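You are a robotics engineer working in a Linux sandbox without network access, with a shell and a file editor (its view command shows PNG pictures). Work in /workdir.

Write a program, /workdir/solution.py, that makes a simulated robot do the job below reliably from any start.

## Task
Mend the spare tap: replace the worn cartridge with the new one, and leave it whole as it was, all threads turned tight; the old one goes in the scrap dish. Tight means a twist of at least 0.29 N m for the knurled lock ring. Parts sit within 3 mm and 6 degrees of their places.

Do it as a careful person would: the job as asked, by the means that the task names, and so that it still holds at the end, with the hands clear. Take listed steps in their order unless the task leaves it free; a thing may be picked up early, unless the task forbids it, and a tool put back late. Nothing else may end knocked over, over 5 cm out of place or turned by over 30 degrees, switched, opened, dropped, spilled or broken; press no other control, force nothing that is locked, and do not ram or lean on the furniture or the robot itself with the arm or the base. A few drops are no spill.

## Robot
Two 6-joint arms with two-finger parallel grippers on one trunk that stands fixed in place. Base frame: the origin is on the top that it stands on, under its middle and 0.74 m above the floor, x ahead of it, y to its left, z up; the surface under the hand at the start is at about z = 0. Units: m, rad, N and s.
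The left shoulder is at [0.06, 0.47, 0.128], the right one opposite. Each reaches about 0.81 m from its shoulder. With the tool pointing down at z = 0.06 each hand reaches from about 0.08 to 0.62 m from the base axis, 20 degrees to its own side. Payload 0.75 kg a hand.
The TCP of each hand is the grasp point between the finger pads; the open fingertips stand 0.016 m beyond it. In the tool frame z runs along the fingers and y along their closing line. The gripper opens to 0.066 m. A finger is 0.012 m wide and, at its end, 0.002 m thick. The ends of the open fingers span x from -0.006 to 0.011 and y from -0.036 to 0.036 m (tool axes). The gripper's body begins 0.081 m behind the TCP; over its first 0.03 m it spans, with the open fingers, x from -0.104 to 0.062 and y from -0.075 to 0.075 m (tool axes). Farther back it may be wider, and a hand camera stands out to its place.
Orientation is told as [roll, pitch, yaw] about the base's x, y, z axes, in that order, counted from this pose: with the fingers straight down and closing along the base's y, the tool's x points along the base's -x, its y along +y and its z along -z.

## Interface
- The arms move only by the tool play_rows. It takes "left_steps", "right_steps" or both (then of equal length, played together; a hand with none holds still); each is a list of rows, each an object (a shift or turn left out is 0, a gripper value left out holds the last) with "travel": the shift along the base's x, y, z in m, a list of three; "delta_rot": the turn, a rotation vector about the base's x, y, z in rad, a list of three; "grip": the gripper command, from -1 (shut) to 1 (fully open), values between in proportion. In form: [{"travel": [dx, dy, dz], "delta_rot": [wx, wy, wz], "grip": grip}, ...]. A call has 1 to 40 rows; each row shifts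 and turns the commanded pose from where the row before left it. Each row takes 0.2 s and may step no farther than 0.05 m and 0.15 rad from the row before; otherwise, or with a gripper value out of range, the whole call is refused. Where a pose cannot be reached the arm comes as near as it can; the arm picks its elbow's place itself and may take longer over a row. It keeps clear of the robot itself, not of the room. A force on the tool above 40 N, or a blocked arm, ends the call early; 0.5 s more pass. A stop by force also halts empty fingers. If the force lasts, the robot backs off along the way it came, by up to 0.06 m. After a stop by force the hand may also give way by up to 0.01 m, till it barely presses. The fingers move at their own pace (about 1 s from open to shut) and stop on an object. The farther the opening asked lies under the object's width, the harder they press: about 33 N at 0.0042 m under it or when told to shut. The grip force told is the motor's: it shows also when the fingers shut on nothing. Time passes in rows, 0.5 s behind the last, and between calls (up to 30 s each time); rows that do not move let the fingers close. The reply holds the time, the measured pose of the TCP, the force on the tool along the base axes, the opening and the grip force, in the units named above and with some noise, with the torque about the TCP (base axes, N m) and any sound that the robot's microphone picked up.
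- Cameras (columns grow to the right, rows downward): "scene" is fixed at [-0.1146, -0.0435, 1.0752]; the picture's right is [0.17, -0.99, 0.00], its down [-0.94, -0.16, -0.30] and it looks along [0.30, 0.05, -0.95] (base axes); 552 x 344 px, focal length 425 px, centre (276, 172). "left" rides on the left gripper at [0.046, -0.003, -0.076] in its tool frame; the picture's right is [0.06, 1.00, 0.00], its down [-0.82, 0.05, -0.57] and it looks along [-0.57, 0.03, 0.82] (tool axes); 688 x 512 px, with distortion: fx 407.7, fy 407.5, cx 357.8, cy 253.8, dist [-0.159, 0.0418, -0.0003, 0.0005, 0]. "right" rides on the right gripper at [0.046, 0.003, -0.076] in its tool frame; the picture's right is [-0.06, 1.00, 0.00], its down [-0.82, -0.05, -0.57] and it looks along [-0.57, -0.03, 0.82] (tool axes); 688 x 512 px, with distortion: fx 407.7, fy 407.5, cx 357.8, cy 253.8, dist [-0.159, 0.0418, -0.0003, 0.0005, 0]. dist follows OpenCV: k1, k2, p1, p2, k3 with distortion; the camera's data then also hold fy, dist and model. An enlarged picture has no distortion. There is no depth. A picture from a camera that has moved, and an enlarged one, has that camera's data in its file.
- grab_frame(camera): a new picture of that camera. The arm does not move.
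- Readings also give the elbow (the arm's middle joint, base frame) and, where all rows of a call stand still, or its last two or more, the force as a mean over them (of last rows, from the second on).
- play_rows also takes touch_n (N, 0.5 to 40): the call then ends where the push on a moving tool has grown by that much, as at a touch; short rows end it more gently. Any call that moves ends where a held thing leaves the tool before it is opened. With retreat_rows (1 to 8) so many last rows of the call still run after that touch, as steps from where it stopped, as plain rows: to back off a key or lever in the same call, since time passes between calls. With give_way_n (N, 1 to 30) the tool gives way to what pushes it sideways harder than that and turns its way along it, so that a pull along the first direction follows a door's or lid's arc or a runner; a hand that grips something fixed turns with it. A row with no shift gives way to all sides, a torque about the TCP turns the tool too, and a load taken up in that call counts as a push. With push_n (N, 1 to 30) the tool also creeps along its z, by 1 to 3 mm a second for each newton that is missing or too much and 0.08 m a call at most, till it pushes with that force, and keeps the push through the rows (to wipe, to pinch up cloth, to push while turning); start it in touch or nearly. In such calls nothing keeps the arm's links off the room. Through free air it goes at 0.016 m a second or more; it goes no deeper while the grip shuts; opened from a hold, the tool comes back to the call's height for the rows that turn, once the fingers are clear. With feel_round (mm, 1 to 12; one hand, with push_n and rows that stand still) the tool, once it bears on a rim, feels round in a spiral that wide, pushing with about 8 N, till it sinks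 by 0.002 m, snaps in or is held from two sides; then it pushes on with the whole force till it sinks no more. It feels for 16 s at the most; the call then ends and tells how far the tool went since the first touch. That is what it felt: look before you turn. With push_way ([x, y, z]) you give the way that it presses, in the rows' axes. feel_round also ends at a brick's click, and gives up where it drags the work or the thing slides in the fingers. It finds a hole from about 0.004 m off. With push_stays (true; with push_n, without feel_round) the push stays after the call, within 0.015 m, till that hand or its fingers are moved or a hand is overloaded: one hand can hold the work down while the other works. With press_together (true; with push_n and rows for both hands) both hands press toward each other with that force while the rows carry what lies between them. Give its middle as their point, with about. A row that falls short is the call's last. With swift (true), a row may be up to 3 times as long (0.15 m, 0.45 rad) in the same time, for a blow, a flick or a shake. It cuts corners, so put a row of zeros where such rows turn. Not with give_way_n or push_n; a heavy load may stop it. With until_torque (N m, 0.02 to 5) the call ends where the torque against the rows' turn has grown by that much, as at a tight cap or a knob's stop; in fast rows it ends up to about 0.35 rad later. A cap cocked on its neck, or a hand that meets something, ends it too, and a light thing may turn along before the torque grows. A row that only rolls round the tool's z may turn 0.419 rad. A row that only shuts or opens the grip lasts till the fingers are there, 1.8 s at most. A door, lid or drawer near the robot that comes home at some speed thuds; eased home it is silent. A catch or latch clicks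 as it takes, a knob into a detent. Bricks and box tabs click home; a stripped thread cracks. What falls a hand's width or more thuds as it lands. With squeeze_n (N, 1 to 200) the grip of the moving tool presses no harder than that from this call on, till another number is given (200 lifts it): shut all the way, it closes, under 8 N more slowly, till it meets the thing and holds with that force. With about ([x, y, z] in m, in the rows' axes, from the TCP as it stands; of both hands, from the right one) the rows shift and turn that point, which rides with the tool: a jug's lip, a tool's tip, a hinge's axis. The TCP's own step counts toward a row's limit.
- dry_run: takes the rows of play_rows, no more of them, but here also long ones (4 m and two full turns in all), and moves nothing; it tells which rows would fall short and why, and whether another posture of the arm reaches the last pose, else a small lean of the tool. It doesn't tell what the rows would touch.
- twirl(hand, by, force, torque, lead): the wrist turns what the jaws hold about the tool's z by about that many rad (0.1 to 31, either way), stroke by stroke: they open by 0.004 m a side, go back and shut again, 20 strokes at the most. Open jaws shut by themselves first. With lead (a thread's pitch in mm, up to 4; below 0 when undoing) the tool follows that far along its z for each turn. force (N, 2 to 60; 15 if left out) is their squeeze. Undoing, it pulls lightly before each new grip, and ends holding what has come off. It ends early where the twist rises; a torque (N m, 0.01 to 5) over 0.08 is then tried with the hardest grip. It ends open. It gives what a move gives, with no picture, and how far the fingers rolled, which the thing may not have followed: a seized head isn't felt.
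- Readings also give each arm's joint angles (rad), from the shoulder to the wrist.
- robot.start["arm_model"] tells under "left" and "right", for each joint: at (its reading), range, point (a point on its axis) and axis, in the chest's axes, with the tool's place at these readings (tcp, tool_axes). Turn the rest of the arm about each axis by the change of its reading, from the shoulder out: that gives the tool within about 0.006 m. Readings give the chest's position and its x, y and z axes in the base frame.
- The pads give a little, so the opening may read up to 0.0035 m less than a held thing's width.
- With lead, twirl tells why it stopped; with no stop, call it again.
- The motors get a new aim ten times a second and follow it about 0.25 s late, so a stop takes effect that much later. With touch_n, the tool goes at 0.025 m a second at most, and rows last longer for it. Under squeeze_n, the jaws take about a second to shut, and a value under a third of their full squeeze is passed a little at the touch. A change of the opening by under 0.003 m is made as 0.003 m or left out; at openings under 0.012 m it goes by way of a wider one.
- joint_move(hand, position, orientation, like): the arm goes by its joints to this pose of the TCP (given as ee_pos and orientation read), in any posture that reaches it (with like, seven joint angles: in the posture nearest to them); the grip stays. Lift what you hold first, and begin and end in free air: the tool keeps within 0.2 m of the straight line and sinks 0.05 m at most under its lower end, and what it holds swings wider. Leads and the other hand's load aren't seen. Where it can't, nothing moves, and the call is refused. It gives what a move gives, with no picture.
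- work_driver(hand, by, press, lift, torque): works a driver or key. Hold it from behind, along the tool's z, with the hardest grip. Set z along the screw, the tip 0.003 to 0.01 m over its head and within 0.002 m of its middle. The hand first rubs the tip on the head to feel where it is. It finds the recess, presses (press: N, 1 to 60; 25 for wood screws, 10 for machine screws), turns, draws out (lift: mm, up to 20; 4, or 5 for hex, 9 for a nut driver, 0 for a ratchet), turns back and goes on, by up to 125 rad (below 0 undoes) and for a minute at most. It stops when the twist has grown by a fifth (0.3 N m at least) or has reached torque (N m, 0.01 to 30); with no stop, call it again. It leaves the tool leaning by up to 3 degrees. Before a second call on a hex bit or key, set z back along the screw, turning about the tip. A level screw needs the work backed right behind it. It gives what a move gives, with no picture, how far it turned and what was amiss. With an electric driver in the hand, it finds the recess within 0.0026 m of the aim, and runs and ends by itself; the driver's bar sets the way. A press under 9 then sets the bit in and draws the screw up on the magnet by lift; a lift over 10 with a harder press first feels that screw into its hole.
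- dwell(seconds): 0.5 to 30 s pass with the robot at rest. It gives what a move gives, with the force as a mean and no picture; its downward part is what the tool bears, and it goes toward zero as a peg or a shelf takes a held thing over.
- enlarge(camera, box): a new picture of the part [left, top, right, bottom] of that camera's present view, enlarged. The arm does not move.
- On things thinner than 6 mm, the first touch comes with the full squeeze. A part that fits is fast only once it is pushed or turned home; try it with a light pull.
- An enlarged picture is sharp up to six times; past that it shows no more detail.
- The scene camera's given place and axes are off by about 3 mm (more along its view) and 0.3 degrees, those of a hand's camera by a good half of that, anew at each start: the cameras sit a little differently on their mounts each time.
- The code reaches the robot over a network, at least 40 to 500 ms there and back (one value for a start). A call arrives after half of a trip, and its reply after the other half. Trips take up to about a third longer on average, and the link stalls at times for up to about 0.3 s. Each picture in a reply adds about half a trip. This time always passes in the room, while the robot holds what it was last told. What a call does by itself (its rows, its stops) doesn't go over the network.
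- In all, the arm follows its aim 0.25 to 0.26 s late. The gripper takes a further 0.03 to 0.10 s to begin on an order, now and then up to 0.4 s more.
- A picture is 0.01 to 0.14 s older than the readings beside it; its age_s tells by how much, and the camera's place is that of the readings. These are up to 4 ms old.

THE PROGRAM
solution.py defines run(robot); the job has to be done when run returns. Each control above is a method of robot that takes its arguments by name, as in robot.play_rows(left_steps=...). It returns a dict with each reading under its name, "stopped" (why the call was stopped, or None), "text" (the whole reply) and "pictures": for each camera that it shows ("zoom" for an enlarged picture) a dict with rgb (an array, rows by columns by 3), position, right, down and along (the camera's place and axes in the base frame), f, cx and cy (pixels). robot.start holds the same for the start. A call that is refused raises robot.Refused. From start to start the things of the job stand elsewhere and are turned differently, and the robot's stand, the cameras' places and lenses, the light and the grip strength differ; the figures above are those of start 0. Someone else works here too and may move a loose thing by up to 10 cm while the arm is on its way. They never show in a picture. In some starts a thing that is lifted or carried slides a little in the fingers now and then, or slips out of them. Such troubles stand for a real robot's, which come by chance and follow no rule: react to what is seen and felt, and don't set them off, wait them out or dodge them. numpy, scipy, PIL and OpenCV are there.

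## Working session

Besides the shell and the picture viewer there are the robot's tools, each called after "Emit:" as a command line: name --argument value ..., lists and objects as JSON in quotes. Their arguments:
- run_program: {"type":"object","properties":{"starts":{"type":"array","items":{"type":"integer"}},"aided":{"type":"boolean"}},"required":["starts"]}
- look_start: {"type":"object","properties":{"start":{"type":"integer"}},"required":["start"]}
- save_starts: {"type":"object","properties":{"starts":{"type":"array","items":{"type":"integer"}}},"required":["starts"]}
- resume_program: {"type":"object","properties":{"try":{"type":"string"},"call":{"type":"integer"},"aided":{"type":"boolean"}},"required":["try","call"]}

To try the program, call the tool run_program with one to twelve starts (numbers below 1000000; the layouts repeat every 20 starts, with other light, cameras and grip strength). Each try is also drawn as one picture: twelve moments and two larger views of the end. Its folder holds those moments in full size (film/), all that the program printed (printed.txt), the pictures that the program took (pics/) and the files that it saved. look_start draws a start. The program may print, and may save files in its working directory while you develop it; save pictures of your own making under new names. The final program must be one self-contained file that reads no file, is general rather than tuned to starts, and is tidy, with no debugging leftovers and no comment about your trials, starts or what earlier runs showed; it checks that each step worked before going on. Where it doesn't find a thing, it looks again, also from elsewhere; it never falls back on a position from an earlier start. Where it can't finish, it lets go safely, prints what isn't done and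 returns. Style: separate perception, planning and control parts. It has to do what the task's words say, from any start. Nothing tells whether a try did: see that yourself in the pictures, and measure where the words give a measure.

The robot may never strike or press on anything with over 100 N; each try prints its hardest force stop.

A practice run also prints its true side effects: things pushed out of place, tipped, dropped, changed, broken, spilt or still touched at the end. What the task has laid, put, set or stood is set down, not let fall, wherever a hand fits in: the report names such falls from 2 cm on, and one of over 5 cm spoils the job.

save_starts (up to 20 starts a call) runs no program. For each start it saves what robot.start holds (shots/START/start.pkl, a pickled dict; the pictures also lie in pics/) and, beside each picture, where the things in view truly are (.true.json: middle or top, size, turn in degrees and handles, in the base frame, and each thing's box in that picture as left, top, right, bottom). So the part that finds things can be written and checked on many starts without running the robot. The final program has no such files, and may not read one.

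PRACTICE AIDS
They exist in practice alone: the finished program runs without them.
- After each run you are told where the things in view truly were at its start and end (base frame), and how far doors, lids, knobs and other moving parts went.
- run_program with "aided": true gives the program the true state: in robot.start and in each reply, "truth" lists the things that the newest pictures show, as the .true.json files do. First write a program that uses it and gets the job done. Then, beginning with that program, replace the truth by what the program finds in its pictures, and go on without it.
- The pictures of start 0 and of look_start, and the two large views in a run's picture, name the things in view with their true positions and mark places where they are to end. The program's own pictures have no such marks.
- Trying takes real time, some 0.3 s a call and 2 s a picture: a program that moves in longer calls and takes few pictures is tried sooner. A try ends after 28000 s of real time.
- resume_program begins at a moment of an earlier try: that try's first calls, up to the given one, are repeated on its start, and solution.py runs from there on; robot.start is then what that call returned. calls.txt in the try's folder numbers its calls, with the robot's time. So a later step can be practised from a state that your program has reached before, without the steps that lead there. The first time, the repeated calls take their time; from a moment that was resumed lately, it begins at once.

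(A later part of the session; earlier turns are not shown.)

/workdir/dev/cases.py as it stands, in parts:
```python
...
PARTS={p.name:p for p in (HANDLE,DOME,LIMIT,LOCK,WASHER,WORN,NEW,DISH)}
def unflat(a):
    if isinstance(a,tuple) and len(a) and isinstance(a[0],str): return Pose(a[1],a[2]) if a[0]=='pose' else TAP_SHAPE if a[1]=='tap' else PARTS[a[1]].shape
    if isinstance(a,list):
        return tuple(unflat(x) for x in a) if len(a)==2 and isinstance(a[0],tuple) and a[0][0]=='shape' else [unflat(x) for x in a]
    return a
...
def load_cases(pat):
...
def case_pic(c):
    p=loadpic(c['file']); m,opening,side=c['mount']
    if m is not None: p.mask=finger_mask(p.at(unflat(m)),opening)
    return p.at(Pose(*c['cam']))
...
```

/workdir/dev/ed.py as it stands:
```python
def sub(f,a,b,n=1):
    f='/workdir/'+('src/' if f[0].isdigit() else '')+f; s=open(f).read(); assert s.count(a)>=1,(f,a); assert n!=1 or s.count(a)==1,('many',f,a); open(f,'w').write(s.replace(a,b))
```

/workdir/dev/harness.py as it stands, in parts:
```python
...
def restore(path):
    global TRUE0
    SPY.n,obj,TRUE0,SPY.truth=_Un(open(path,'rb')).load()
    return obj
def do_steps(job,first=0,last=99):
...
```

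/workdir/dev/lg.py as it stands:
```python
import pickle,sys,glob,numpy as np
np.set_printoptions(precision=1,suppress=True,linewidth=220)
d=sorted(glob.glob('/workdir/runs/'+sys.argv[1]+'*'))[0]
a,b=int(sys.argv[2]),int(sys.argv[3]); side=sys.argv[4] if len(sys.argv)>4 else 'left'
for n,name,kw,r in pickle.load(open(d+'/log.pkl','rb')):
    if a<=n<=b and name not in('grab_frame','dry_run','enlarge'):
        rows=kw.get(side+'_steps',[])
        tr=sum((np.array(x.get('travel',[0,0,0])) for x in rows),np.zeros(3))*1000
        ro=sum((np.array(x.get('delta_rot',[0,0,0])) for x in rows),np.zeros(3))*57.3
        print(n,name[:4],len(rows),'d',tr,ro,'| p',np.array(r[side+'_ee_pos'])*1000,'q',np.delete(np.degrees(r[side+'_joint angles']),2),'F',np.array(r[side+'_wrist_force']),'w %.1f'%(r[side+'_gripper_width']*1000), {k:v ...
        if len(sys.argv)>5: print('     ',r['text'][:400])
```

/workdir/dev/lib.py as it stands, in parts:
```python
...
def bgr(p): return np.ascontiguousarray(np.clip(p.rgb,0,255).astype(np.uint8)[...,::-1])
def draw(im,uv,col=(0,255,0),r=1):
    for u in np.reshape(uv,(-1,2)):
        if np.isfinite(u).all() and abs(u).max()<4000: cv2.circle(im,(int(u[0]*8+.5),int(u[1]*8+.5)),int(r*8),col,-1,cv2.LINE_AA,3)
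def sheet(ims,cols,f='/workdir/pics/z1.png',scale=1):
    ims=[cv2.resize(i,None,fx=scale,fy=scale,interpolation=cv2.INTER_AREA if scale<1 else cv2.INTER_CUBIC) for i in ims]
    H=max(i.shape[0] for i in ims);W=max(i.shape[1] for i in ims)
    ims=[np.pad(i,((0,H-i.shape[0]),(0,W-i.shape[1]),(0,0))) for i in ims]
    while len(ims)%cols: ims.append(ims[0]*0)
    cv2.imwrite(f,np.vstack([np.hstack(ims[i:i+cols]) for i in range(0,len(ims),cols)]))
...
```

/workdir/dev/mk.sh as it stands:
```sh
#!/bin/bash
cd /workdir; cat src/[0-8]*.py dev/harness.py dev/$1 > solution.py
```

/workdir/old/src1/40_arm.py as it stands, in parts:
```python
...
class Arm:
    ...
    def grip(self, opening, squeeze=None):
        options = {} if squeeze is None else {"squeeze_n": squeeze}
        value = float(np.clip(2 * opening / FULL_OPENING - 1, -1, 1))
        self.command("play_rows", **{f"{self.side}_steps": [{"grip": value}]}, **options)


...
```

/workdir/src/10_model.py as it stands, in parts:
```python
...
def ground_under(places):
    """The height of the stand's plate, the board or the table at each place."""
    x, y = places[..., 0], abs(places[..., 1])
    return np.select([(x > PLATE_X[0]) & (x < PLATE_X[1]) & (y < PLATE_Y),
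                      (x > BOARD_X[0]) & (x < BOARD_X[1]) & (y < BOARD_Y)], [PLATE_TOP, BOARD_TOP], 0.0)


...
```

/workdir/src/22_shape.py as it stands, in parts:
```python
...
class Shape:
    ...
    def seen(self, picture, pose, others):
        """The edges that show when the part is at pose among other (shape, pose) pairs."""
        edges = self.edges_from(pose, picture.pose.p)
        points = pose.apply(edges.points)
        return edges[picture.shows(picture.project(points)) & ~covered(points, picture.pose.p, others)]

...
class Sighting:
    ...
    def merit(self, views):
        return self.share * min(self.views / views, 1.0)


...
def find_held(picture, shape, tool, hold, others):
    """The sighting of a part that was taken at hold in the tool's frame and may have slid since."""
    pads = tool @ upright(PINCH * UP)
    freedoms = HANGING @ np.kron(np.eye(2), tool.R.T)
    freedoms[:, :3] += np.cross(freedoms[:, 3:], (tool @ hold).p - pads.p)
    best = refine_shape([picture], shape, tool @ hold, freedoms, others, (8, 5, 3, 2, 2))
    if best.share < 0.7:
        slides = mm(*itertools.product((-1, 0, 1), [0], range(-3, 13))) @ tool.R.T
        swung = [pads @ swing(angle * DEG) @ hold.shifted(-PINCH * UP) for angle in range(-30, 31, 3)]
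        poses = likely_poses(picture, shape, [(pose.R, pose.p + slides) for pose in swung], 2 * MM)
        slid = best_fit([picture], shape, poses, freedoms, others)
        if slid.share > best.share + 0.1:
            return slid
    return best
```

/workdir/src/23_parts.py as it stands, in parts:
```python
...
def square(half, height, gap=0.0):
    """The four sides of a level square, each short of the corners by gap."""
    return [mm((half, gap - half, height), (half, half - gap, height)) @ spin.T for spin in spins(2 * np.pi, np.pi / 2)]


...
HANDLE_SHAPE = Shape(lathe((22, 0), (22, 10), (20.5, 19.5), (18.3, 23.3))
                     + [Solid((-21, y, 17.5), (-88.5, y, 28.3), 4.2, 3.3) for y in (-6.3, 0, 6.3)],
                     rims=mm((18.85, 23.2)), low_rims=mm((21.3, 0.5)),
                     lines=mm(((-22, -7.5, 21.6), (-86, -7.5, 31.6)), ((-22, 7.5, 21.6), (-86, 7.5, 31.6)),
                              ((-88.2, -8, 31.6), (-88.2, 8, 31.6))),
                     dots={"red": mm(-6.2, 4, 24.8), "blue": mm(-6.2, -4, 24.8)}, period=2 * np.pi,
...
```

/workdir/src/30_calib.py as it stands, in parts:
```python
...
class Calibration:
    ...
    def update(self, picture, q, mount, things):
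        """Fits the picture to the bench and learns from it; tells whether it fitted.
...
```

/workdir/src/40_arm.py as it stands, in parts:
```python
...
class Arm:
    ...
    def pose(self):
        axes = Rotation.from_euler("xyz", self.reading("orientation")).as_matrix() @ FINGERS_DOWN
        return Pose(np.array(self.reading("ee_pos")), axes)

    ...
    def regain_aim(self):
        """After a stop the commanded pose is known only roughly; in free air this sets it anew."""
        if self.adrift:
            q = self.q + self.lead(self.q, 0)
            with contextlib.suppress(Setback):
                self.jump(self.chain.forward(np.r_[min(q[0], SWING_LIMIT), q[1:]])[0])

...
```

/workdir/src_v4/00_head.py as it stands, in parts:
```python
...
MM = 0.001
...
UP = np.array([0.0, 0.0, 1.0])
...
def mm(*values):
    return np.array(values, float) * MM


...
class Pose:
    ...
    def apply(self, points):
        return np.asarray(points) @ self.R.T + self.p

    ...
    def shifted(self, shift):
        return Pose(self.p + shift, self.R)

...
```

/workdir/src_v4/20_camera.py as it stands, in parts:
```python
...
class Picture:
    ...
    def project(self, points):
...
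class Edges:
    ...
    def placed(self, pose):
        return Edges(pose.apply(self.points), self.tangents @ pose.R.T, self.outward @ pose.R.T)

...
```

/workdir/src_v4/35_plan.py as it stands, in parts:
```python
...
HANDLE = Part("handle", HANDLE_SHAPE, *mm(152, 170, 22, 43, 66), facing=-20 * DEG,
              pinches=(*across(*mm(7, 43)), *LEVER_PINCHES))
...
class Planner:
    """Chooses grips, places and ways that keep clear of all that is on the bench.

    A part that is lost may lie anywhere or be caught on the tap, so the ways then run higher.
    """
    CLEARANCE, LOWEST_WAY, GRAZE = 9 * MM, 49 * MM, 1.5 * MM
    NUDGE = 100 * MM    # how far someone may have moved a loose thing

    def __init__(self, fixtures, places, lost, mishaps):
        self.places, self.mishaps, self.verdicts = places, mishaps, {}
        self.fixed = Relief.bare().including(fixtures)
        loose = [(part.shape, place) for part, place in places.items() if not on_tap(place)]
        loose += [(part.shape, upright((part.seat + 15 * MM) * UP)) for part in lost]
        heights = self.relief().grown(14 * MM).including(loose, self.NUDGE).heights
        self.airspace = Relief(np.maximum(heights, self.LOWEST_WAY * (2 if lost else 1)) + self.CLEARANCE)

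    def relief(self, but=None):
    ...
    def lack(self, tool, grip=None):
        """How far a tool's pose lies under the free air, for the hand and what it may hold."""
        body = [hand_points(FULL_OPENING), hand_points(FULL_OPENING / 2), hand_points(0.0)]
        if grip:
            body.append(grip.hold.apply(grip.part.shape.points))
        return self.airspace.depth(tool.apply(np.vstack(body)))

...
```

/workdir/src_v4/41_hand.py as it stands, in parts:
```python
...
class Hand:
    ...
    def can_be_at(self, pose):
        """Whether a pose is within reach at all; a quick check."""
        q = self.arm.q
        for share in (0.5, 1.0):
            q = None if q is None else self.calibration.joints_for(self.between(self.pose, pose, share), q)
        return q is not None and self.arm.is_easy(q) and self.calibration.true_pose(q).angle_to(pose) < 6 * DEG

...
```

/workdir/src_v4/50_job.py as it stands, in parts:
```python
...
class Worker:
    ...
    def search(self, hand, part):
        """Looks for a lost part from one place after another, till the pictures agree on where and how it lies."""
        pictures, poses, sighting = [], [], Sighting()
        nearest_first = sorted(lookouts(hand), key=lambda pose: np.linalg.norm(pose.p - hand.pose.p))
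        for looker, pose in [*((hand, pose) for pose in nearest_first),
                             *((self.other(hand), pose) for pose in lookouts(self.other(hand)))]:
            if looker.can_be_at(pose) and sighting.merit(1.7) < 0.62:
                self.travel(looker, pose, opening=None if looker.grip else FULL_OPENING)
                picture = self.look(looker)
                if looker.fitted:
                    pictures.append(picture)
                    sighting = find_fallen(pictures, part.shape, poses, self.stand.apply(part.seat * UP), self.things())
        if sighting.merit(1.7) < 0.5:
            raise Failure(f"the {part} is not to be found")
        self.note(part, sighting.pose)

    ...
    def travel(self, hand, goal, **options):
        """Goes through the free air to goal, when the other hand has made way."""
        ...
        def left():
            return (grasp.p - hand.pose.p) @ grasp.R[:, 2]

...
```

```bash
cd /workdir && export OMP_NUM_THREADS=1 && cat > /tmp/v.py <<'E'
exec(open('/workdir/dev/cases.py').read())
ims=[]
for c in load_cases('047_start607'):
    if c['n']>=303 and c['part']=='handle':
        p=case_pic(c); im=bgr(p); pose=unflat(c['found']); e=HANDLE_SHAPE.seen(p,pose,[]).placed(pose); draw(im,p.project(e.points),(0,255,0),1); ims.append(im); print(c['n'],c['file'],len(e),c['truth'])
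sheet(ims[:4],2)
E
python3 /tmp/v.py
```

```text
303 /workdir/runs/047_start607/pics/352_left.png 72 {'name': 'tap handle', 'centre': [0.163, 0.25, 0.021], 'size': [0.044, 0.111, 0.031], 'yaw': 97.0, 'tilt': 176, 'foot_top_z': [0.001, 0.04]}
305 /workdir/runs/047_start607/pics/354_left.png 73 {'name': 'tap handle', 'centre': [0.163, 0.25, 0.021], 'size': [0.044, 0.111, 0.031], 'yaw': 97.0, 'tilt': 176, 'foot_top_z': [0.001, 0.04]}
307 /workdir/runs/047_start607/pics/357_left.png 56 {'name': 'tap handle', 'centre': [0.163, 0.25, 0.021], 'size': [0.044, 0.111, 0.031], 'yaw': 97.0, 'tilt': 176, 'foot_top_z': [0.001, 0.04]}
309 /workdir/runs/047_start607/pics/359_left.png 56 {'name': 'tap handle', 'centre': [0.163, 0.25, 0.021], 'size': [0.044, 0.111, 0.031], 'yaw': 97.0, 'tilt': 176, 'foot_top_z': [0.001, 0.04]}
311 /workdir/runs/047_start607/pics/361_left.png 57 {'name': 'tap handle', 'centre': [0.163, 0.25, 0.021], 'size': [0.044, 0.111, 0.031], 'yaw': 97.0, 'tilt': 176, 'foot_top_z': [0.001, 0.04]}
```

View /workdir/pics/z1.png

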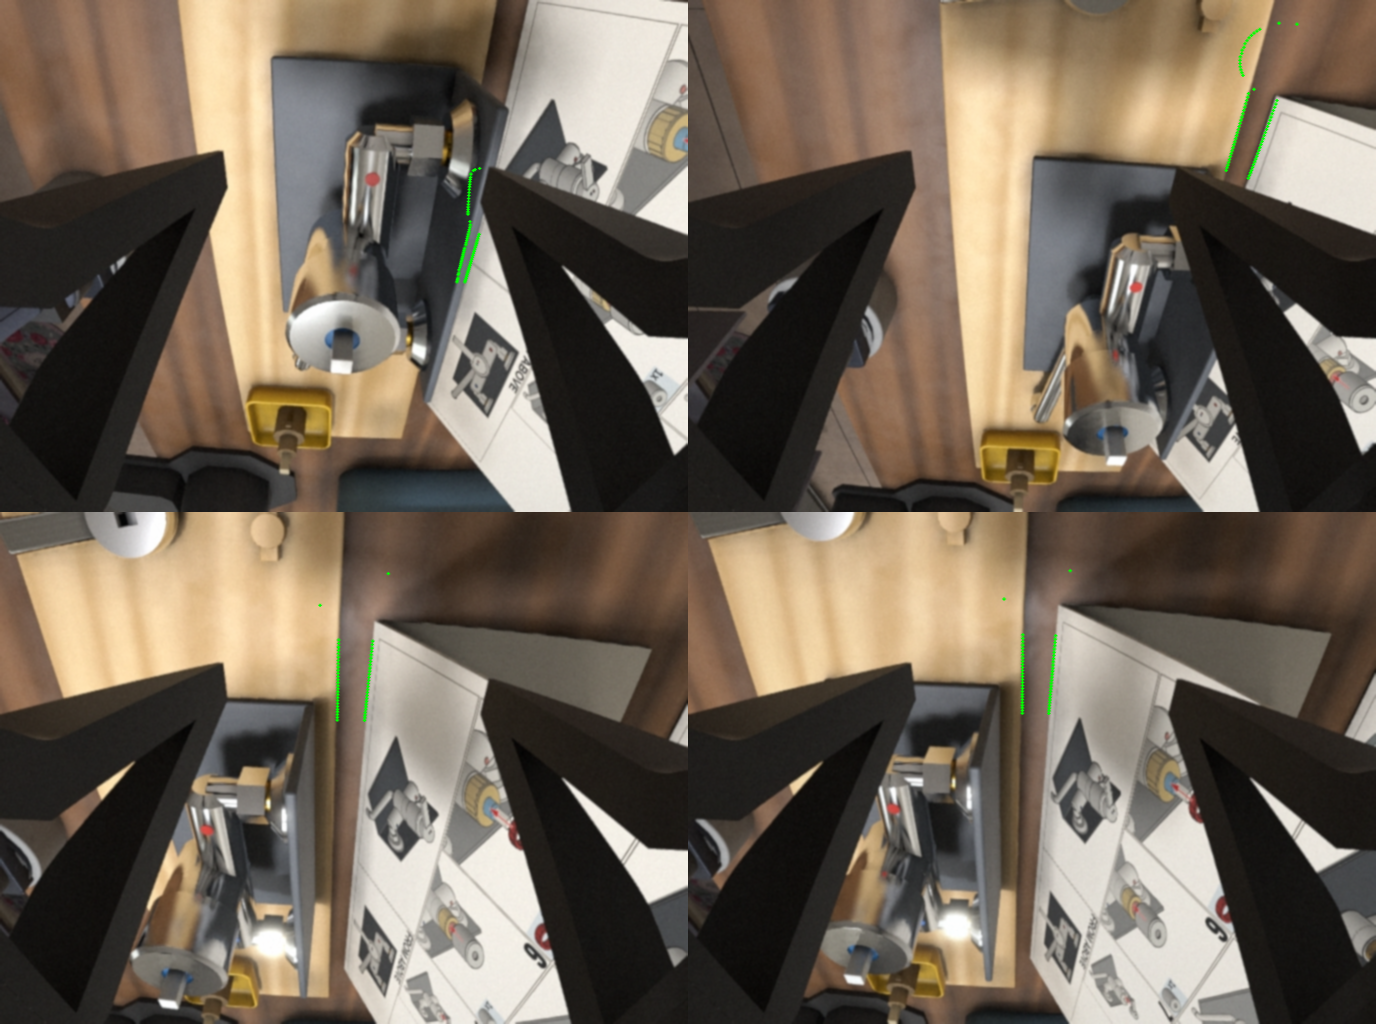

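```bash
cd /workdir && cat dev/res.sh; cat dev/_res.py; python3 dev/lg.py 047_start607 296 303 left | cut -c1-200; sed -n '/== 5/,/== 6/p' runs/047_start616/notes.txt | cut -c1-260;  sed -n '/== 9/,/== 10/p' runs/047_start618/notes.txt | cut -c1-200
```

```text
#!/bin/bash
# res.sh RUN STEP [LAST]
cd /workdir; d=$(ls -d runs/$1* | head -1)
echo "def main(robot):
    do_steps(restore('/workdir/$d/cp_$2.pkl'),$2,${3:-99})" > dev/_res.py; dev/mk.sh _res.py; echo $d; grep "^== $2 " $d/notes.txt
def main(robot):
    do_steps(restore('/workdir/runs/022_start14/cp_10.pkl'),11)
296 play 5 d [ 0.3 -0.5  0.1] [-0.1 -0.   0.1] | p [207.1 194.3  29.6] q [ 61.4   4.1 126.2   1.2  49.   43.9] F [-0.1  0.3 -0.8] w 65.9 {}
297 play 2 d [-0.3  0.1 -0. ] [-0.1 -0.   0.1] | p [207.1 194.1  29.7] q [ 61.4   4.1 126.1   1.1  49.   44.1] F [1.3 0.9 0.6] w 42.9 {}
298 play 11 d [-0.3  0.2 49.9] [ 0.   0.1 -0.3] | p [206.6 193.2  78. ] q [ 61.4  -1.2 121.6   1.2  59.3  43.7] F [ 4.2 -7.7 -1.3] w 42.9 {}
299 play 23 d [  12.1 -161.8  123.5] [-0.5  0.2 -0. ] | p [209.8 160.4 115.8] q [ 63.5   0.8 111.    1.2  67.7  45.9] F [ 0.5 -2.   2.1] w 0.0 {'stopped': 'stopped in row 5 (left hand): the held thing
300 play 19 d [ -1.1   1.8 107.2] [-0.   0.1 -0.4] | p [209.1 161.4 221. ] q [63.5 -3.1 95.1  1.2 88.1 45.8] F [ 1.9 -4.2  1. ] w 17.9 {}
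301 join 0 d [0. 0. 0.] [0. 0. 0.] | p [209.2 161.4 221. ] q [63.5 -3.1 95.1  1.2 88.1 45.8] F [-1.8  4.1 -3.8] w 17.9 {}
302 play 20 d [ 11.8 -23.8  -5.9] [ -1.3  -2.  -69.7] | p [221.  136.8 212.9] q [ 63.6   1.6  90.9   1.1  86.8 -23.6] F [-0.8  2.2 -3.1] w 65.6 {}
== 5 take off the lock ring (call 58, t 127)
  look 60 l at [ -1   2 193] 116 0.81 inn [-0.3  0.4 -0.3] st [-0.3  0.7  0. ]
    near lock ring 0.86 88 [ -0.5   1.3 113. ] err [-0.5  1.3  0.5] (yaw -0)
  pick 60 l lock ring w50 cost 0 [  0   1 133] yaw -90 pitch -0 roll -0
 [65: 44 T-0.06 w49.2] [66: 180 T-0.04 w48.8]
 [70: 44 T-0.07 w50.0] [71: 180 T-0.05 w50.0]
 [75: 45 T-0.09 w48.8] [76: 179 T-0.06 w48.8]
 [79: 45 T-0.07 w50.0] [80: 179 T-0.06 w50.0]
 [84: 45 T-0.07 w48.8] [85: 180 T0.0 w48.8]    pull True x1 w 48.8 grip 33.1
    pull True x1 w 48.5 grip 33.1
  placing 88 [-45 303  29] yaw -90 pitch -0 roll -1 tilt 0 0.1s
  ! 89 stopped in row 6 (left hand): the force on the tool passed its limit at 40 N (the readings are from after the stop); the commanded pose is now the mea
Trying again: the left hand was stopped on its way.
  placing 91 [-45 303  29] yaw -90 pitch -0 roll -1 tilt 0 0.1s
  look 93 l at [-46 299  79] 89 0.90 inn [-0.5 -2.  -0.6] st [-0.6 -0.8  0. ]
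    Wnear handle 0.64 120 [-14.7 164.3   8.4] err [ 0.3 -1.7 -0.8] 0.3
    Wnear cover dome 0.91 78 [-34.8 233.7   8.9] err [ 0.2 -0.3 -0.1] (yaw -0)
    held lock ring 0.87 84 [-45.3 299.4  53.2] err [-0.3  0.4 -0.3] (yaw -120) truetilt 4 slide [ 0.4  0.1  5.5 -0.4  3.2  0.2]
  placing 93 [-45 304  34] yaw -90 pitch 3 roll -0 tilt 0 0.1s
  look 95 l at [-46 303  83] 115 0.93 inn [ 0.2 -0.4 -0.1] st [-0.8 -1.4 -0.1]
    Wnear handle 0.71 120 [-14.7 163.8   8.4] err [ 0.3 -2.2 -0.8] 0.5
    Wnear cover dome 0.91 79 [-34.8 233.2   8.9] err [ 0.2 -0.8 -0.1] (yaw -0)
    held lock ring 0.91 84 [-45.7 301.9  57.9] err [-0.7 -1.1  0.4] (yaw -120) slide [-0.   0.1 -0.1 -0.2 -0.1  0.1]
  placing 95 [-45 304  34] yaw -90 pitch 3 roll -0 tilt 0 0.1s
    lower True calls 96-99 miss [0.4 0.8 1.  0.2 0.  0.1] F [ 2. -1.  9.]
  look 101 l at [-45 308  73] 116 0.97 inn [ 0.2 -0.2  0. ] st [-0.8 -1.9 -0.1]
    Wnear handle 0.70 120 [-14.6 163.3   8.4] err [ 0.4 -2.7 -0.8] 0.3
    Wnear cover dome 0.86 101 [-34.8 232.9   8.9] err [ 0.2 -1.1 -0.1] (yaw -0)
    near lock ring 0.91 100 [-44.1 304.1   9. ] err [-0.1 -0.9 -0.5] (yaw -120)
== 6 take off the thrust ring (call 101, t 226)
== 9 put back the thrust ring (call 150, t 368)
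  look 151 l at [ 44 283  77] 82 0.95 inn [-0.4  0.1 -0.3] st [ 0.1 -1.5  0.1]
    Wnear heat limit ring 0.75 100 [ 45.4 214.4  18.1] err [ 0.4 -0.6 -0.4] (yaw -0)
    Wnear lock ring 0.92 70 [-46.2 303.3   8.9] err [-1.2  0.3 -0.6] (yaw -122)
    near thrust ring 0.78 100 [ 45.6 285.   18.2] err [ 0.6 -0.  -0.3] (yaw -0)
  pick 151 l thrust ring w36 cost 0 [ 46 285  34] yaw -90 pitch -0 roll -0
  placing 155 [  0  -2 142] yaw -90 pitch -0 roll -0 tilt 0 0.1s
  look 158 l at [  0  -1 191] 69 0.86 inn [ 0.1 -0.2  0.2] st [-0.2 -1.5  0.1]
    held thrust ring 0.86 82 [  0.2  -0.4 172.7] err [-0.8  0.6  1.2] (yaw -0) truetilt 3 slide [ 0.8  0.1  2.7  0.1  4.9 -0.1]
  placing 158 [ -1  -1 145] yaw -90 pitch 5 roll -0 tilt 0 0.1s
    lower False calls 162-169 miss [ 0.4 -1.7 13.  -1.  -0.3  0.1] F [ 0. -2.  7.]
Trying again: the thrust ring does not go down.
  placing 170 [ -1  -1 145] yaw -90 pitch 5 roll -0 tilt 0 0.1s
  look 172 l at [ -2  -1 192] 66 0.84 inn [-0.2  0.1 -0. ] st [-0.2 -1.5  0.1]
    held thrust ring 0.49 92 [ -1.3   2.1 176.7] err [-0.3  3.1  0.2] (yaw -0) truetilt 37 slide [ 3.8  0.2 -3.3 -0.3 28.9  0.7]
  placing 172 [ -1  -1 145] yaw -90 pitch 5 roll -0 tilt 0 0.0s
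    lower False calls 173-180 miss [-0.3 -1.2 10.5 -1.2 -0.3  0.2] F [-0. -0.  6.]
Trying again: the thrust ring does not go down.
  placing 181 [ -1  -1 145] yaw -60 pitch 5 roll -0 tilt 0 0.1s
  look 183 l at [ -2  -2 193] 94 0.94 inn [-0.1 -0.5 -0. ] st [-0.3 -0.9  0.1]
    held thrust ring 0.49 90 [ -3.4   1.3 179.1] err [-2.4  2.3  0.6] (yaw 29) truetilt 38 slide [ 3.8 -0.  -5.4 -0.2 28.5  0.6]
  placing 183 [ -1   0 145] yaw -60 pitch 5 roll -0 tilt 0 0.1s
    lower False calls 185-193 miss [ 1.2 -2.3  7.1 -1.1  0.8  0. ] F [-1.  4.  1.]
Trying again: the thrust ring does not go down.
  placing 194 [ -1   0 145] yaw -60 pitch 5 roll -0 tilt 0 0.1s
  look 196 l at [ -2  -2 197] 99 0.95 inn [-0.3  0.1  0. ] st [-0.4 -0.9  0.1]
    held thrust ring 0.42 90 [ -3.5   0.7 182.3] err [-2.5  1.7 -4.2] (yaw 29) truetilt 31 slide [ 3.9  0.1 -4.1  0.3 30.  -0.8]
  placing 196 [ -2   0 145] yaw -60 pitch 5 roll -0 tilt 0 0.1s
    lower True calls 201-207 miss [-0.1  0.1  0.  -0.3  1.1  0. ] F [ 2. -8.  2.]
  look 211 l at [ -1  -2 189] 85 0.86 inn [-0.1 -0.4  0.2] st [-0.4 -0.6  0.1]
    near thrust ring 0.79 83 [ -0.6  -0.5 126.2] err [-0.6 -0.5  0.7] (yaw 30)
== 10 put back the lock ring (call 211, t 533)
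```

```bash
cd /workdir && python3 dev/lg.py 047_start616 86 92 left | cut -c1-180; python3 dev/lg.py 047_start614 266 272 left | cut -c1-180;  python3 dev/lg.py 047_start614 376 381 left | cut -c1-180; sed -n '/== 9/,/== 10/p' runs/047_start614/notes.txt | cut -c1-200 | head -12
```

```text
86 play 6 d [-1.4  0.8  4.8] [ 0.1  0.3 -0.8] | p [175.7 -17.4 146.2] q [ 76.2  30.2  62.    1.2  88.2 157.1] F [  2.3 -10.    2.9] w 48.8 {}
87 play 6 d [-0.2  0.6  5.2] [ 0.1  0.4 -0.2] | p [175.6 -18.  150.9] q [ 76.2  30.2  61.1   1.3  88.9 157.1] F [ 3.  -9.2  2.5] w 48.5 {}
88 play 11 d [-0.8  2.  46.6] [ 0.1 -0.6 -0. ] | p [175.5 -16.3 195.1] q [ 76.3  30.9  51.5   0.9  98.3 157.4] F [ 1.2 -3.9  0.8] w 48.5 {}
89 play 31 d [ -43.4  295.7 -130.4] [   0.8   -4.3 -168.9] | p [174.7   7.1 195. ] q [ 75.8  23.6  63.5   0.8  92.2 139.7] F [-3.3 15.1 -6.3] w 48.5 {'stopped': 'stopped in row 6 (
90 play 5 d [-0.   0.1  1.5] [ 0. -0. -0.] | p [174.7   6.2 197.3] q [ 75.8  23.8  62.7   0.8  92.7 139.8] F [-1.1  7.3 -1.3] w 48.5 {}
91 join 0 d [0. 0. 0.] [0. 0. 0.] | p [173.9   6.4 199.3] q [ 75.8  23.8  62.3   1.1  93.2 139.8] F [-3.2 12.3 -6.7] w 48.5 {}
92 play 29 d [ -43.   272.9 -129.6] [   0.5   -4.8 -151.9] | p [129.8 280.8  78.1] q [ 69.7 -21.6 141.9   0.1  60.5 -18.5] F [ 3.5 -4.  -1.2] w 48.5 {}
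266 play 7 d [ 0.1 -0.2 -7.2] [ 0.  -0.   0.1] | p [165.6 -25.  139. ] q [ 76.5  29.4  64.7   3.7  83.7 -14.5] F [-0.1  2.  -3.9] w 48.7 {}
267 play 13 d [-0.6  1.9 52.6] [ 0.   0.  -0.6] | p [165.2 -25.1 189.8] q [ 76.5  29.7  54.5   3.7  93.8 -14.4] F [ 1.8 -7.6  2.4] w 65.7 {}
269 play 29 d [-1.2 -1.5 -0.2] [  6.8  16.1 169.1] | p [164.5 -26.2 189.5] q [ 76.7  29.1  55.7   3.6  92.2 138. ] F [-0.9  4.6 -1.1] w 65.7 {}
270 play 4 d [1.9 0.4 0.8] [-0.1  0.3  0.2] | p [165.  -26.9 191.7] q [ 76.5  29.2  55.    4.   92.6 137.9] F [-0.3  0.2  2.5] w 65.7 {}
271 join 0 d [0. 0. 0.] [0. 0. 0.] | p [166.2 -27.2 191.7] q [ 76.5  29.3  55.    3.6  92.5 137.8] F [  3.1 -12.3   4.1] w 65.7 {}
272 play 27 d [ 1.  -0.4 -1.5] [  -5.7  -12.3 -151.9] | p [165.3 -27.6 190.9] q [ 76.7  29.5  54.7   3.5  92.9 -14.8] F [-0.4 -2.6  0.7] w 65.7 {}
376 play 2 d [ 0.1 -0.2 -0.4] [ 0.1  0.  -0. ] | p [151.9 139.2  29. ] q [ 73.1   8.2 120.6   3.2  49.   52.1] F [ 1.5 -0.1 -0.4] w 42.8 {}
377 play 11 d [-1.5  0.8 49.7] [-0.2  0.3 -0.4] | p [149.6 139.5  77.2] q [ 73.3   2.8 116.8   3.   58.4  52.4] F [ 0.4  0.6 -4.2] w 42.8 {}
378 play 23 d [  14.4 -163.4  125. ] [-0.5  0.8 -2.2] | p [163.6 -13.9 194. ] q [76.5 27.2 58.   3.5 93.1 55.4] F [-3.4 17.6 -8.1] w 42.8 {}
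379 play 5 d [-0.   0.1  1.6] [ 0. -0. -0.] | p [163.2 -15.4 194.3] q [76.6 27.7 57.   3.5 93.8 55.5] F [-3.3 15.7 -8.4] w 42.8 {}
380 join 0 d [0. 0. 0.] [0. 0. 0.] | p [163.1 -15.4 194.4] q [76.6 27.7 56.9  3.5 93.9 55.5] F [-0.1  1.9 -3.2] w 42.8 {}
381 play 7 d [  3.  -12.2   1.8] [-0.6 -0.1 -0.1] | p [164.8 -27.2 194.5] q [76.6 30.7 52.1  3.7 95.5 55.5] F [-1.6  8.3 -6.5] w 42.8 {}
== 9 put back the thrust ring (call 183, t 427)
  look 184 l at [ 46 287  74] 83 0.97 inn [ 0.2 -0.   0. ] st [ 0.2 -1.7  0.1]
    Wnear handle 0.77 47 [-15.4 164.6   8.5] err [-0.4 -0.4 -0.7] 0.5
    Wnear heat limit ring 0.82 100 [ 45.9 214.1  18.2] err [-0.1  0.1 -0.3] (yaw -0)
    Wnear lock ring 0.90 73 [-45.9 304.4   9.1] err [-1.9  1.4 -0.4] (yaw -123)
    near thrust ring 0.78 100 [ 45.5 285.3  18.2] err [-0.5  1.3 -0.3] (yaw -0)
  pick 184 l thrust ring w36 cost 0 [ 46 285  34] yaw -90 pitch -0 roll -0
  placing 189 [  1  -4 141] yaw -90 pitch 0 roll -0 tilt 0 0.1s
  look 192 l at [  2  -3 192] 78 0.96 inn [ 0.3 -0.4 -0.2] st [ 0.1 -1.3  0.1]
    held thrust ring 0.80 81 [  1.4  -0.8 178.8] err [-0.6  0.2  1.3] (yaw 1) slide [ 0.4  0.1 -1.6 -0.1  2.1  0.1]
  placing 192 [  1  -3 140] yaw -90 pitch 1 roll -0 tilt 0 0.1s
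    lower False calls 196-204 miss [ 3.4  0.8  4.5 -0.2  0.   0.5] F [1. 0. 1.]
```

```bash
cd /workdir && sed -n 296,305p runs/047_start607/calls.txt | cut -c1-140; python3 - <<'E'
exec(open('dev/ed.py').read())
sub('23_parts.py','''rims=mm((18.85, 23.2)), low_rims=mm((21.3, 0.5)),
                     lines=mm(((-22, -7.5, 21.6), (-86, -7.5, 31.6)), ((-22, 7.5, 21.6), (-86, 7.5, 31.6)),
                              ((-88.2, -8, 31.6), (-88.2, 8, 31.6))),''','''rims=mm((18.85, 23.2)), low_rims=mm((21.3, 0)),
                     lines=[*mm(((-22, -7.5, 21.6), (-86, -7.5, 31.6)), ((-22, 7.5, 21.6), (-86, 7.5, 31.6)),
                                ((-88.2, -8, 31.6), (-88.2, 8, 31.6))), *square(5.2, 0)],''')
sub('22_shape.py','for angle in range(-30, 31, 3)]','for angle in range(-45, 46, 3)]')
sub('35_plan.py','''    NUDGE = 100 * MM    # how far someone may have moved a loose thing
''','''    NUDGE = 100 * MM    # how far someone may have moved a loose thing
    SLIDE = 7 * MM      # how far a part may have slid along the fingers
''')
sub('35_plan.py','''            body.append(grip.hold.apply(grip.part.shape.points))
''','''            body += [grip.hold.shifted(slide * UP).apply(grip.part.shape.points) for slide in (0, self.SLIDE)]
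''')
E
export OMP_NUM_THREADS=1; python3 dev/s1.py | cut -c1-150 | grep "put"; cat > dev/f3.py <<'E'
exec(open('/workdir/dev/cases.py').read())
for pat in sys.argv[1:]:
    for c in load_cases(pat):
        if c['kind']!='find_held' or c['share']>0.7: continue
        a=unflat(c['args']); s=find_held(case_pic(c),PARTS[c['part']].shape,*a)
        print(c['run'],c['n'],c['part'],f"{c['share']:.2f} -> {s.share:.2f} tilt {np.degrees(unflat(c['found']).tilt):.0f} -> {np.degrees(s.pose.tilt):.0f} true",c['truth'] and c['truth']['tilt'],'moved',(s.pose.p-unflat(c['found']).p)*1000)
E
python3 dev/f3.py 047 044 | awk '$0 !~ /moved \[ *-?0\. +-?0\. +-?0\.\]/'
```

```text
296 682.1 s play_rows
297 684.2 s play_rows
298 687.1 s play_rows
299 689.3 s play_rows
300 694.2 s play_rows
301 695.1 s joint_move
302 700.5 s play_rows
303 700.7 s grab_frame
304 712.8 s play_rows
305 713.0 s grab_frame
    put [-15 165  31] yaw -20 pitch -0 roll -0 hover 87 4 rows 18 dq 10 q5 62 elbow -43 tilt 0->0 fall 0 0.1s
    put [-35 235  45] yaw -90 pitch -0 roll -0 hover 101 2 rows 15 dq 11 q5 64 elbow 23 tilt 0->0 fall 0 0.1s
    put [ 45 215  36] yaw -90 pitch -0 roll -0 hover 82 2 rows 14 dq 10 q5 60 elbow -34 tilt 0->0 fall 9 0.1s
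    put [-45 303  29] yaw -90 pitch -0 roll -0 hover 85 2 rows 16 dq 11 q5 63 elbow 65 tilt 0->0 fall 0 0.1s
    put [ 45 285  34] yaw -90 pitch -0 roll -0 hover 80 2 rows 16 dq 10 q5 59 elbow -1 tilt 0->0 fall 9 0.1s
    put [ -55 -275   88] yaw 90 pitch -0 roll -0 hover 174 2 rows 15 dq 13 q5 79 elbow 40 tilt 0->0 fall 4 0.1s
    put [  0   0 166] yaw 90 pitch -0 roll -0 hover 210 3 rows 15 dq 11 q5 85 elbow -87 tilt 0->0 fall 82 0.1s
    put [  0   0 142] yaw -90 pitch -0 roll -0 hover 197 2 rows 16 dq 9 q5 63 elbow -7 tilt 0->0 fall 117 0.1s
    put [  0   0 133] yaw -90 pitch -0 roll -0 hover 202 2 rows 17 dq 9 q5 65 elbow 50 tilt 0->0 fall 104 0.1s
    put [  0   0 152] yaw -90 pitch -0 roll -0 hover 199 2 rows 15 dq 9 q5 65 elbow -42 tilt 0->0 fall 125 0.1s
    put [  0   0 145] yaw -90 pitch -0 roll -0 hover 218 2 rows 15 dq 10 q5 68 elbow 7 tilt 0->0 fall 100 0.1s
    put [  0   0 174] yaw -20 pitch -0 roll -0 hover 204 4 rows 18 dq 8 q5 66 elbow -50 tilt 0->0 fall 143 0.1s
    put [ -55 -275   88] yaw 90 pitch -0 roll -0 hover 174 2 rows 15 dq 10 q5 81 elbow 107 tilt 0->0 fall 4 0.1s
    put [  0   0 166] yaw 90 pitch -0 roll -0 hover 210 3 rows 15 dq 9 q5 82 elbow -31 tilt 0->0 fall 82 0.1s
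    put [  0   0 142] yaw -90 pitch -0 roll -0 hover 197 2 rows 16 dq 11 q5 63 elbow -13 tilt 0->0 fall 117 0.1s
    put [  0   0 133] yaw -90 pitch -0 roll -0 hover 202 2 rows 17 dq 11 q5 64 elbow 36 tilt 0->0 fall 104 0.1s
    put [  0   0 152] yaw -90 pitch -0 roll -0 hover 199 2 rows 15 dq 10 q5 65 elbow -61 tilt 0->0 fall 125 0.1s
    put [  0   0 145] yaw -90 pitch -0 roll -0 hover 218 2 rows 15 dq 11 q5 68 elbow -18 tilt 0->0 fall 100 0.1s
    put [  0   0 174] yaw -20 pitch -0 roll -0 hover 204 4 rows 18 dq 9 q5 68 elbow -78 tilt 0->0 fall 143 0.1s
047_start618 172 thrust ring 0.49 -> 0.55 tilt 29 -> 30 true 37 moved [-0.06  1.19  1.93]
044_start511 262 new cartridge 0.69 -> 0.70 tilt 10 -> 10 true 9 moved [ 0.04  0.06 -0.01]
```

```bash
cd /workdir && cat > dev/_h.py <<'E'
def main(robot):
    job=restore('/workdir/runs/047_start607/cp_13.pkl'); SPY.n=301; job.link.state.update(robot.start); del job.places[HANDLE]
    job.left.arm.adrift=True; job.left.arm.regain_aim(); do_steps(job,13)
E
sh dev/mk.sh _h.py
```

```text
(no output)
```

Emit:
resume_program --try "047_start607" --call 301 --aided true

```text
start 607: the program ran to its end; ended at 957 s after 71 calls; force stops 0; side effects: none; picture: runs/048_start607/film.png
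truly, at the start (base frame, m): new cartridge middle [0.268, -0.155, 0.047], turned -60.0 degrees; cover dome middle [0.223, 0.03, 0.129], turned -90.0 degrees; tap handle middle [0.19, 0.03, 0.168], turned -90.0 degrees; scrap dish inside top [0.168, -0.245, 0.013], turned -90.0 degrees; tap leaflet middle [0.424, -0.016, 0.133], turned -90.0 degrees; scrap dish middle [0.168, -0.245, 0.022], turned -90.0 degrees; tap stand middle [0.231, 0.003, 0.065], turned -90.0 degrees; tap parts board middle [0.208, 0.03, 0.01], turned -90.0 degrees; yellow t-shirt middle [0.369, -0.507, 0.037], its own corners (two of the hem, then the upper outer ends) [[0.373, -0.586, 0.006], [0.365, -0.514, 0.006], [0.467, -0.458, 0.006], [0.292, -0.562, 0.006]], the middle of its top edge [0.392, -0.423, 0.01], 21% lying open; trap leaflet middle [0.667, 0.462, 0.133], turned -90.0 degrees; washing basket middle [0.378, -0.51, 0.04], turned 0.0 degrees
truly, at the end (base frame, m): cover dome middle [0.223, 0.031, 0.129], turned -90.0 degrees; tap handle middle [0.189, 0.031, 0.168], turned -91.0 degrees; worn cartridge middle [0.169, -0.245, 0.051], turned -90.0 degrees; scrap dish inside top [0.168, -0.245, 0.013], turned -90.0 degrees; scrap dish middle [0.168, -0.245, 0.022], turned -90.0 degrees; yellow t-shirt middle [0.369, -0.507, 0.037], its own corners (two of the hem, then the upper outer ends) [[0.373, -0.586, 0.006], [0.365, -0.514, 0.006], [0.467, -0.458, 0.006], [0.292, -0.562, 0.006]], the middle of its top edge [0.392, -0.423, 0.01], 21% lying open; washing basket middle [0.378, -0.51, 0.04], turned 0.0 degrees; tap leaflet middle [0.424, -0.016, 0.133], turned -90.0 degrees; tap stand middle [0.23, 0.004, 0.065], turned -90.0 degrees; tap parts board middle [0.208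, 0.03, 0.01], turned -90.0 degrees; trap leaflet middle [0.667, 0.462, 0.133], turned -90.0 degrees
```

```bash
cd /workdir && cat runs/048_start607/notes.txt | cut -c1-190
```

```text
== 13 put back the handle (call 302, t 696)
  look 304 l at [  1 109 216] 201 0.93 inn [ 0.3 -0.2 -0.2] st [-0.4  1.  -0. ]
    fallen handle 0.61 102 [ 112.4 -163.5   28.8] err [ 205.1 -379.5   23.6] -135.5 truetilt 176 9s
  look 306 l at [-51 170 200] 194 0.96 inn [-1.1  0.4  0.3] st [-0.6  0.7 -0.1]
    fallen handle 0.43 164 [ 112.8 -164.2   27.4] err [ 205.6 -380.2   22.2] -138.1 truetilt 176 12s
  look 308 l at [  0 220 209] 245 0.99 inn [0.5 0.  0.1] st [-0.4  0.7 -0.1]
    fallen handle 0.54 161 [112.9  23.4  28.1] err [ 205.7 -192.6   22.9] -153.7 truetilt 176 22s
  look 310 l at [-29 269 170] 198 0.96 inn [ 0.2 -0.  -0.1] st [-0.4  0.6 -0.1]
    fallen handle 0.78 202 [-25.6 225.4  35.6] err [67.1  9.4 30.4] -0.5 truetilt 176 29s
  look 312 l at [-27 206  79] 55 0.87 inn [ 0.  -0.2 -0.4] st [-0.4  0.7 -0.1]
    near handle 0.76 80 [-25.3 225.3  35.4] err [67.5  9.3 30.2] 1.1 truetilt 176
  ODDpick 312 l handle w43 cost 257 [-26 222  37] yaw -112 pitch -18 roll 7
  ODDplacing 316 [  9 163  39] yaw -139 pitch 44 roll -27 tilt 113 0.8s
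  look 318 l at [  8 164  93] NOFIT 55 0.87 inn [0. 0. 0.] st [-0.4  0.7 -0.1]
    held handle 0.79 63 [  9.3 162.5  89.6] err [ 60.6 -26.8  23.4] 3.5 truetilt 112 slide [ 0.2 -0.2  0.3 -0.2 -0.5 -0.3]
  ODDplacing 318 [  9 163  39] yaw -139 pitch 44 roll -27 tilt 113 0.5s
    lower True calls 319-321 miss [ 0.6 -0.9  0.5 -0.2  0.1  0.3] F [ 2. -2. -2.]
  look 324 l at [-30 269 171] 191 0.93 inn [-0.   0.1  0. ] st [-0.5  0.6 -0.1]
    fallen handle 0.68 101 [ 10.6 163.7  35.9] err [ 58.1 -28.5  24.7] -13.6 truetilt 107 9s
  look 326 l at [ -1 221 211] 246 0.99 inn [ 0.  -0.2  0.3] st [-0.3  0.5 -0.1]
    fallen handle 0.77 201 [ 10.8 162.5  34.2] err [ 58.3 -29.6  23. ] -7.1 truetilt 107 11s
  look 328 l at [-47 154  89] 51 0.82 inn [-0.2 -0.3 -0.9] st [-0.2  0.1 -0.1]
    near handle 0.78 94 [ 10.6 161.7  34.1] err [ 58.1 -30.4  22.9] -8.9 truetilt 107
  ODDpick 328 l handle w6 cost 88 [-33 166  33] yaw -24 pitch 9 roll -15
  ODDplacing 334 [-62 161  44] yaw 8 pitch -15 roll 55 tilt 34 0.4s
  look 336 l at [-60 162  97] 112 0.95 inn [1.1 0.4 0.2] st [ 0.1  0.3 -0.1]
    held handle 0.56 27 [-22.4 159.3  74.9] err [2.4 9.7 2.7] 3.1 truetilt 34 slide [ 0.  -0.4  0.2  0.  -0.2 -0. ]
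  ODDplacing 336 [-62 161  44] yaw 8 pitch -15 roll 55 tilt 34 0.2s
    lower True calls 339-341 miss [-0.1  0.6  1.8 -0.2 -0.3 -0.3] F [-6.  0.  4.]
  look 344 l at [-27 148  75] 39 0.75 inn [-0.3 -0.2  0.4] st [-0.1  0.5 -0.1]
    near handle 0.16 87 [-22.1 142.3   9.1] err [  9.4 -30.9  -0.1] -16.2
    standing handle 0.88 71 [-30.6 173.2   8.4] err [ 0.9 -0.1 -0.8] -0.2 1s
  look 346 l at [-30 171  74] 33 0.77 inn [-0.  -0.  -0.1] st [-0.3  0.6 -0.1]
    near handle 0.95 82 [-30.6 172.6   8.4] err [ 0.9 -0.7 -0.8] -0.5
  pick 346 l handle w43 cost 0 [-31 173  30] yaw -30 pitch -0 roll -0
  placing 351 [ -1   1 174] yaw -20 pitch 0 roll -0 tilt 0 0.1s
  look 353 l at [ -3   0 204] 34 0.92 inn [ 0.1 -0.1 -0.3] st [-0.4  0.6 -0.1]
    held handle 0.59 76 [ -3.3  -0.1 181.6] err [-0.3 -0.1 -0.6] 0.4 slide [ 0.7 -0.   0.2  0.6  1.5 -0.6]
  placing 353 [ -1   0 174] yaw -20 pitch 1 roll -0 tilt 0 0.0s
    lower True calls 358-361 miss [-0.   0.8  1.7 -0.   0.1 -0.3] F [-3.  6. -6.]
  look 364 l at [ -1   2 203] 59 0.89 inn [ 0.  -0.   0.2] st [-0.4  0.5 -0.1]
    near handle 0.81 83 [  0.2   0.6 152.7] err [ 1.2  0.2 -0.5] 0.0
  ~ 366 snap
    push 366 -16.0 F [ 2. -6. 23.] miss [0.4 0.9 2.3]
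  look 370 l at [  0   3 198] 57 0.89 inn [ 0.3 -0.1  0.2] st [-0.5  0.6 -0.1]
    near handle 0.87 83 [ -0.5   1.  152.4] err [0.5 0.6 0.2] 0.0
== 14 take the hands away (call 370, t 949)
== DONE (call 372, t 957)
   end tap handle [-34.   1. 168.] -91.0 0 [152. 184.]
   end cover dome [  0.   1. 129.] -90.0 0 [109. 149.]
   end heat limit ring [ -1.   1. 138.] -90.0 0 [134. 143.]
   end knurled lock ring [  0.   1. 123.] 142.0 0 [113. 134.]
   end thrust ring [  0.   1. 128.] -91.0 0 [126. 131.]
   end worn cartridge [ -54. -275.   51.] -90.0 0 [13. 88.]
   end new cartridge [  0.   1. 128.] -93.0 0 [ 91. 166.]
   end scrap dish [ -55. -275.   22.] -90.0 0 [ 9. 34.]
```

```bash
cd /workdir && python3 - <<'E'
exec(open('dev/ed.py').read())
sub('50_job.py','''            if looker.can_be_at(pose) and sighting.merit(1.7) < 0.62:
                self.travel(''','''            if sighting.merit(1.7) >= 0.62 and ground_under(sighting.pose.p) > 0:
                break    # off the board, the leaflet's edges may pass for a part till all the pictures are in
            if looker.can_be_at(pose):
                self.travel(''')
E
sed -n '/def search/,/self.note(part, sighting.pose)/p' src/50_job.py; cat dev/drop.py; grep -l "fallen" runs/*/notes.txt | tr '\n' ' '
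```

```text
    def search(self, hand, part):
        """Looks for a lost part from one place after another, till the pictures agree on where and how it lies."""
        pictures, poses, sighting = [], [], Sighting()
        nearest_first = sorted(lookouts(hand), key=lambda pose: np.linalg.norm(pose.p - hand.pose.p))
        for looker, pose in [*((hand, pose) for pose in nearest_first),
                             *((self.other(hand), pose) for pose in lookouts(self.other(hand)))]:
            if sighting.merit(1.7) >= 0.62 and ground_under(sighting.pose.p) > 0:
                break    # off the board, the leaflet's edges may pass for a part till all the pictures are in
            if looker.can_be_at(pose):
                self.travel(looker, pose, opening=None if looker.grip else FULL_OPENING)
                picture = self.look(looker)
                if looker.fitted:
                    pictures.append(picture)
                    sighting = find_fallen(pictures, part.shape, poses, self.stand.apply(part.seat * UP), self.things())
        if sighting.merit(1.7) < 0.5:
            raise Failure(f"the {part} is not to be found")
        self.note(part, sighting.pose)
def main(robot):
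    link=Link(robot); job=Job(link,*find_hands(link)); rng=np.random.default_rng(int(abs(robot.start['pictures']['scene']['rgb'].astype(int)).sum()))
    job.do(job.get_ready,job.left); views=[]
    def shots(h):
        for pose in lookouts(h)+[tool_pose(mm(-20,h.sign*150,215),-h.facing)]:
            if h.reaches(pose):
                job.travel(h,pose,opening=FULL_OPENING); pic=job.look(h)
                views.append(dict(n=SPY.n,cam=(pic.pose.p,pic.pose.R),mount=LAST['mount'],truth={k:SPY.truth[k] for k in SPY.fresh},origin=TRUE0,stand=flat(job.stand)))
                pickle.dump(views,open('views.pkl','wb'))
    def drop(h,part,rest):
        for _ in range(3):
            grasp=job.approach(h,part); job.pick(h,part,grasp)
            release=release_of(h,part,job.carried[h][1],rest); hover=release.shifted((free_level(rest.p,job.places)-rest.p[2])*UP)
            k=rng.integers(0,9); old=h.arm.play
            def play(rows,**o):
                rows=[dict(r) for r in rows[:k+3]]; rows[k]['grip']=min(1,(part.width+0.02)/0.033-1); old(rows,**o)
            h.arm.play=play
            with contextlib.suppress(Setback): h.move(*route(h,hover,job.hang(h),job.places),free=False)
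            del h.arm.play; del job.carried[h]; h.arm.adrift=True; h.arm.regain_aim()
            job.travel(h,tool_pose(h.pose.raised_to(0.225).p,h.facing),opening=FULL_OPENING)
            job.travel(h,tool_pose(mm(0,h.sign*20,225),h.facing)); pic=job.look(h)
            link.picture('scene'); t=SPY.truth[TN[part.name]]; c=(np.array(t['centre'])-TRUE0)*1000
            print('DROP',part,k,c,t['yaw'],t['tilt'],np.array(t['foot_top_z'])*1000,'fresh' if t['name'] in SPY.fresh else 'STALE')
            views.append(dict(n=SPY.n-1,cam=(pic.pose.p,pic.pose.R),mount=LAST['mount'],truth={k:SPY.truth[k] for k in SPY.fresh},origin=TRUE0,stand=flat(job.stand)))
            if not(np.linalg.norm(c[:2])<45 and c[2]>110 and t['name'] in SPY.fresh): return
            if not job.spot(part,pic): raise Failure('on the tap but not seen')
    try:
        for part in RESTS: drop(job.left,part,upright(RESTS[part]))
        job.stand_by(job.left); job.get_ready(job.right,NEW,DISH)
        drop(job.right,WORN,upright(mm(-55,-275,13)))
    except (Failure,Setback) as e: print('DROP failed',e)
    for h in (job.left,job.right): job.carried.pop(h,None); job.stand_by(h)
    shots(job.right); job.stand_by(job.right); shots(job.left)
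runs/039_start1/notes.txt runs/039_start40/notes.txt runs/039_start44/notes.txt runs/040_start6/notes.txt runs/042_start202/notes.txt runs/042_start313/notes.txt runs/042_start317/notes.txt runs/043_start11/notes.txt runs/044_start501/notes.txt runs/044_start506/notes.txt runs/044_start511/notes.txt runs/045_start500/notes.txt runs/045_start501/notes.txt runs/045_start503/notes.txt runs/045_start506/notes.txt runs/045_start511/notes.txt runs/045_start514/notes.txt runs/046_start500/notes.txt runs/046_start501/notes.txt runs/046_start506/notes.txt runs/047_start501/notes.txt runs/047_start607/notes.txt runs/047_start614/notes.txt runs/048_start607/notes.txt 
```

```bash
cd /workdir && for f in runs/0[34]*/notes.txt; do awk -v f=$f '/^== /{s=$0} /left the tool/{split(f,a,"/"); sub(/\(call.*/,"",s); print a[2], s, "row", $6, "of call", $2}' $f; done; ls runs | grep -c "^0[34]"
```

```text
031_start1 == 4 take off the lock ring  row 6 of call 79
032_start1 == 14 put back the handle  row 6 of call 266
032_start11 == 8 fit the new cartridge  row 5 of call 199
032_start16 == 4 take off the lock ring  row 10 of call 78
034_start16  row 1 of call 10
035_start40 == 1 take off the handle  row 7 of call 16
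039_start1 == 2 take off the handle  row 7 of call 19
039_start1 == 8 fit the new cartridge  row 12 of call 156
039_start40 == 8 fit the new cartridge  row 15 of call 129
042_start313 == 3 take off the cover dome  row 7 of call 32
042_start317 == 10 put back the lock ring  row 7 of call 168
043_start11 == 8 fit the new cartridge  row 9 of call 138
044_start501 == 7 put the worn cartridge in the scrap dish  row 7 of call 118
044_start511 == 8 fit the new cartridge  row 10 of call 135
047_start501 == 12 put back the cover dome  row 8 of call 255
047_start607 == 13 put back the handle  row 5 of call 299
047_start614 == 3 take off the cover dome  row 8 of call 34
047_start614 == 7 put the worn cartridge in the scrap dish  row 6 of call 146
119
```

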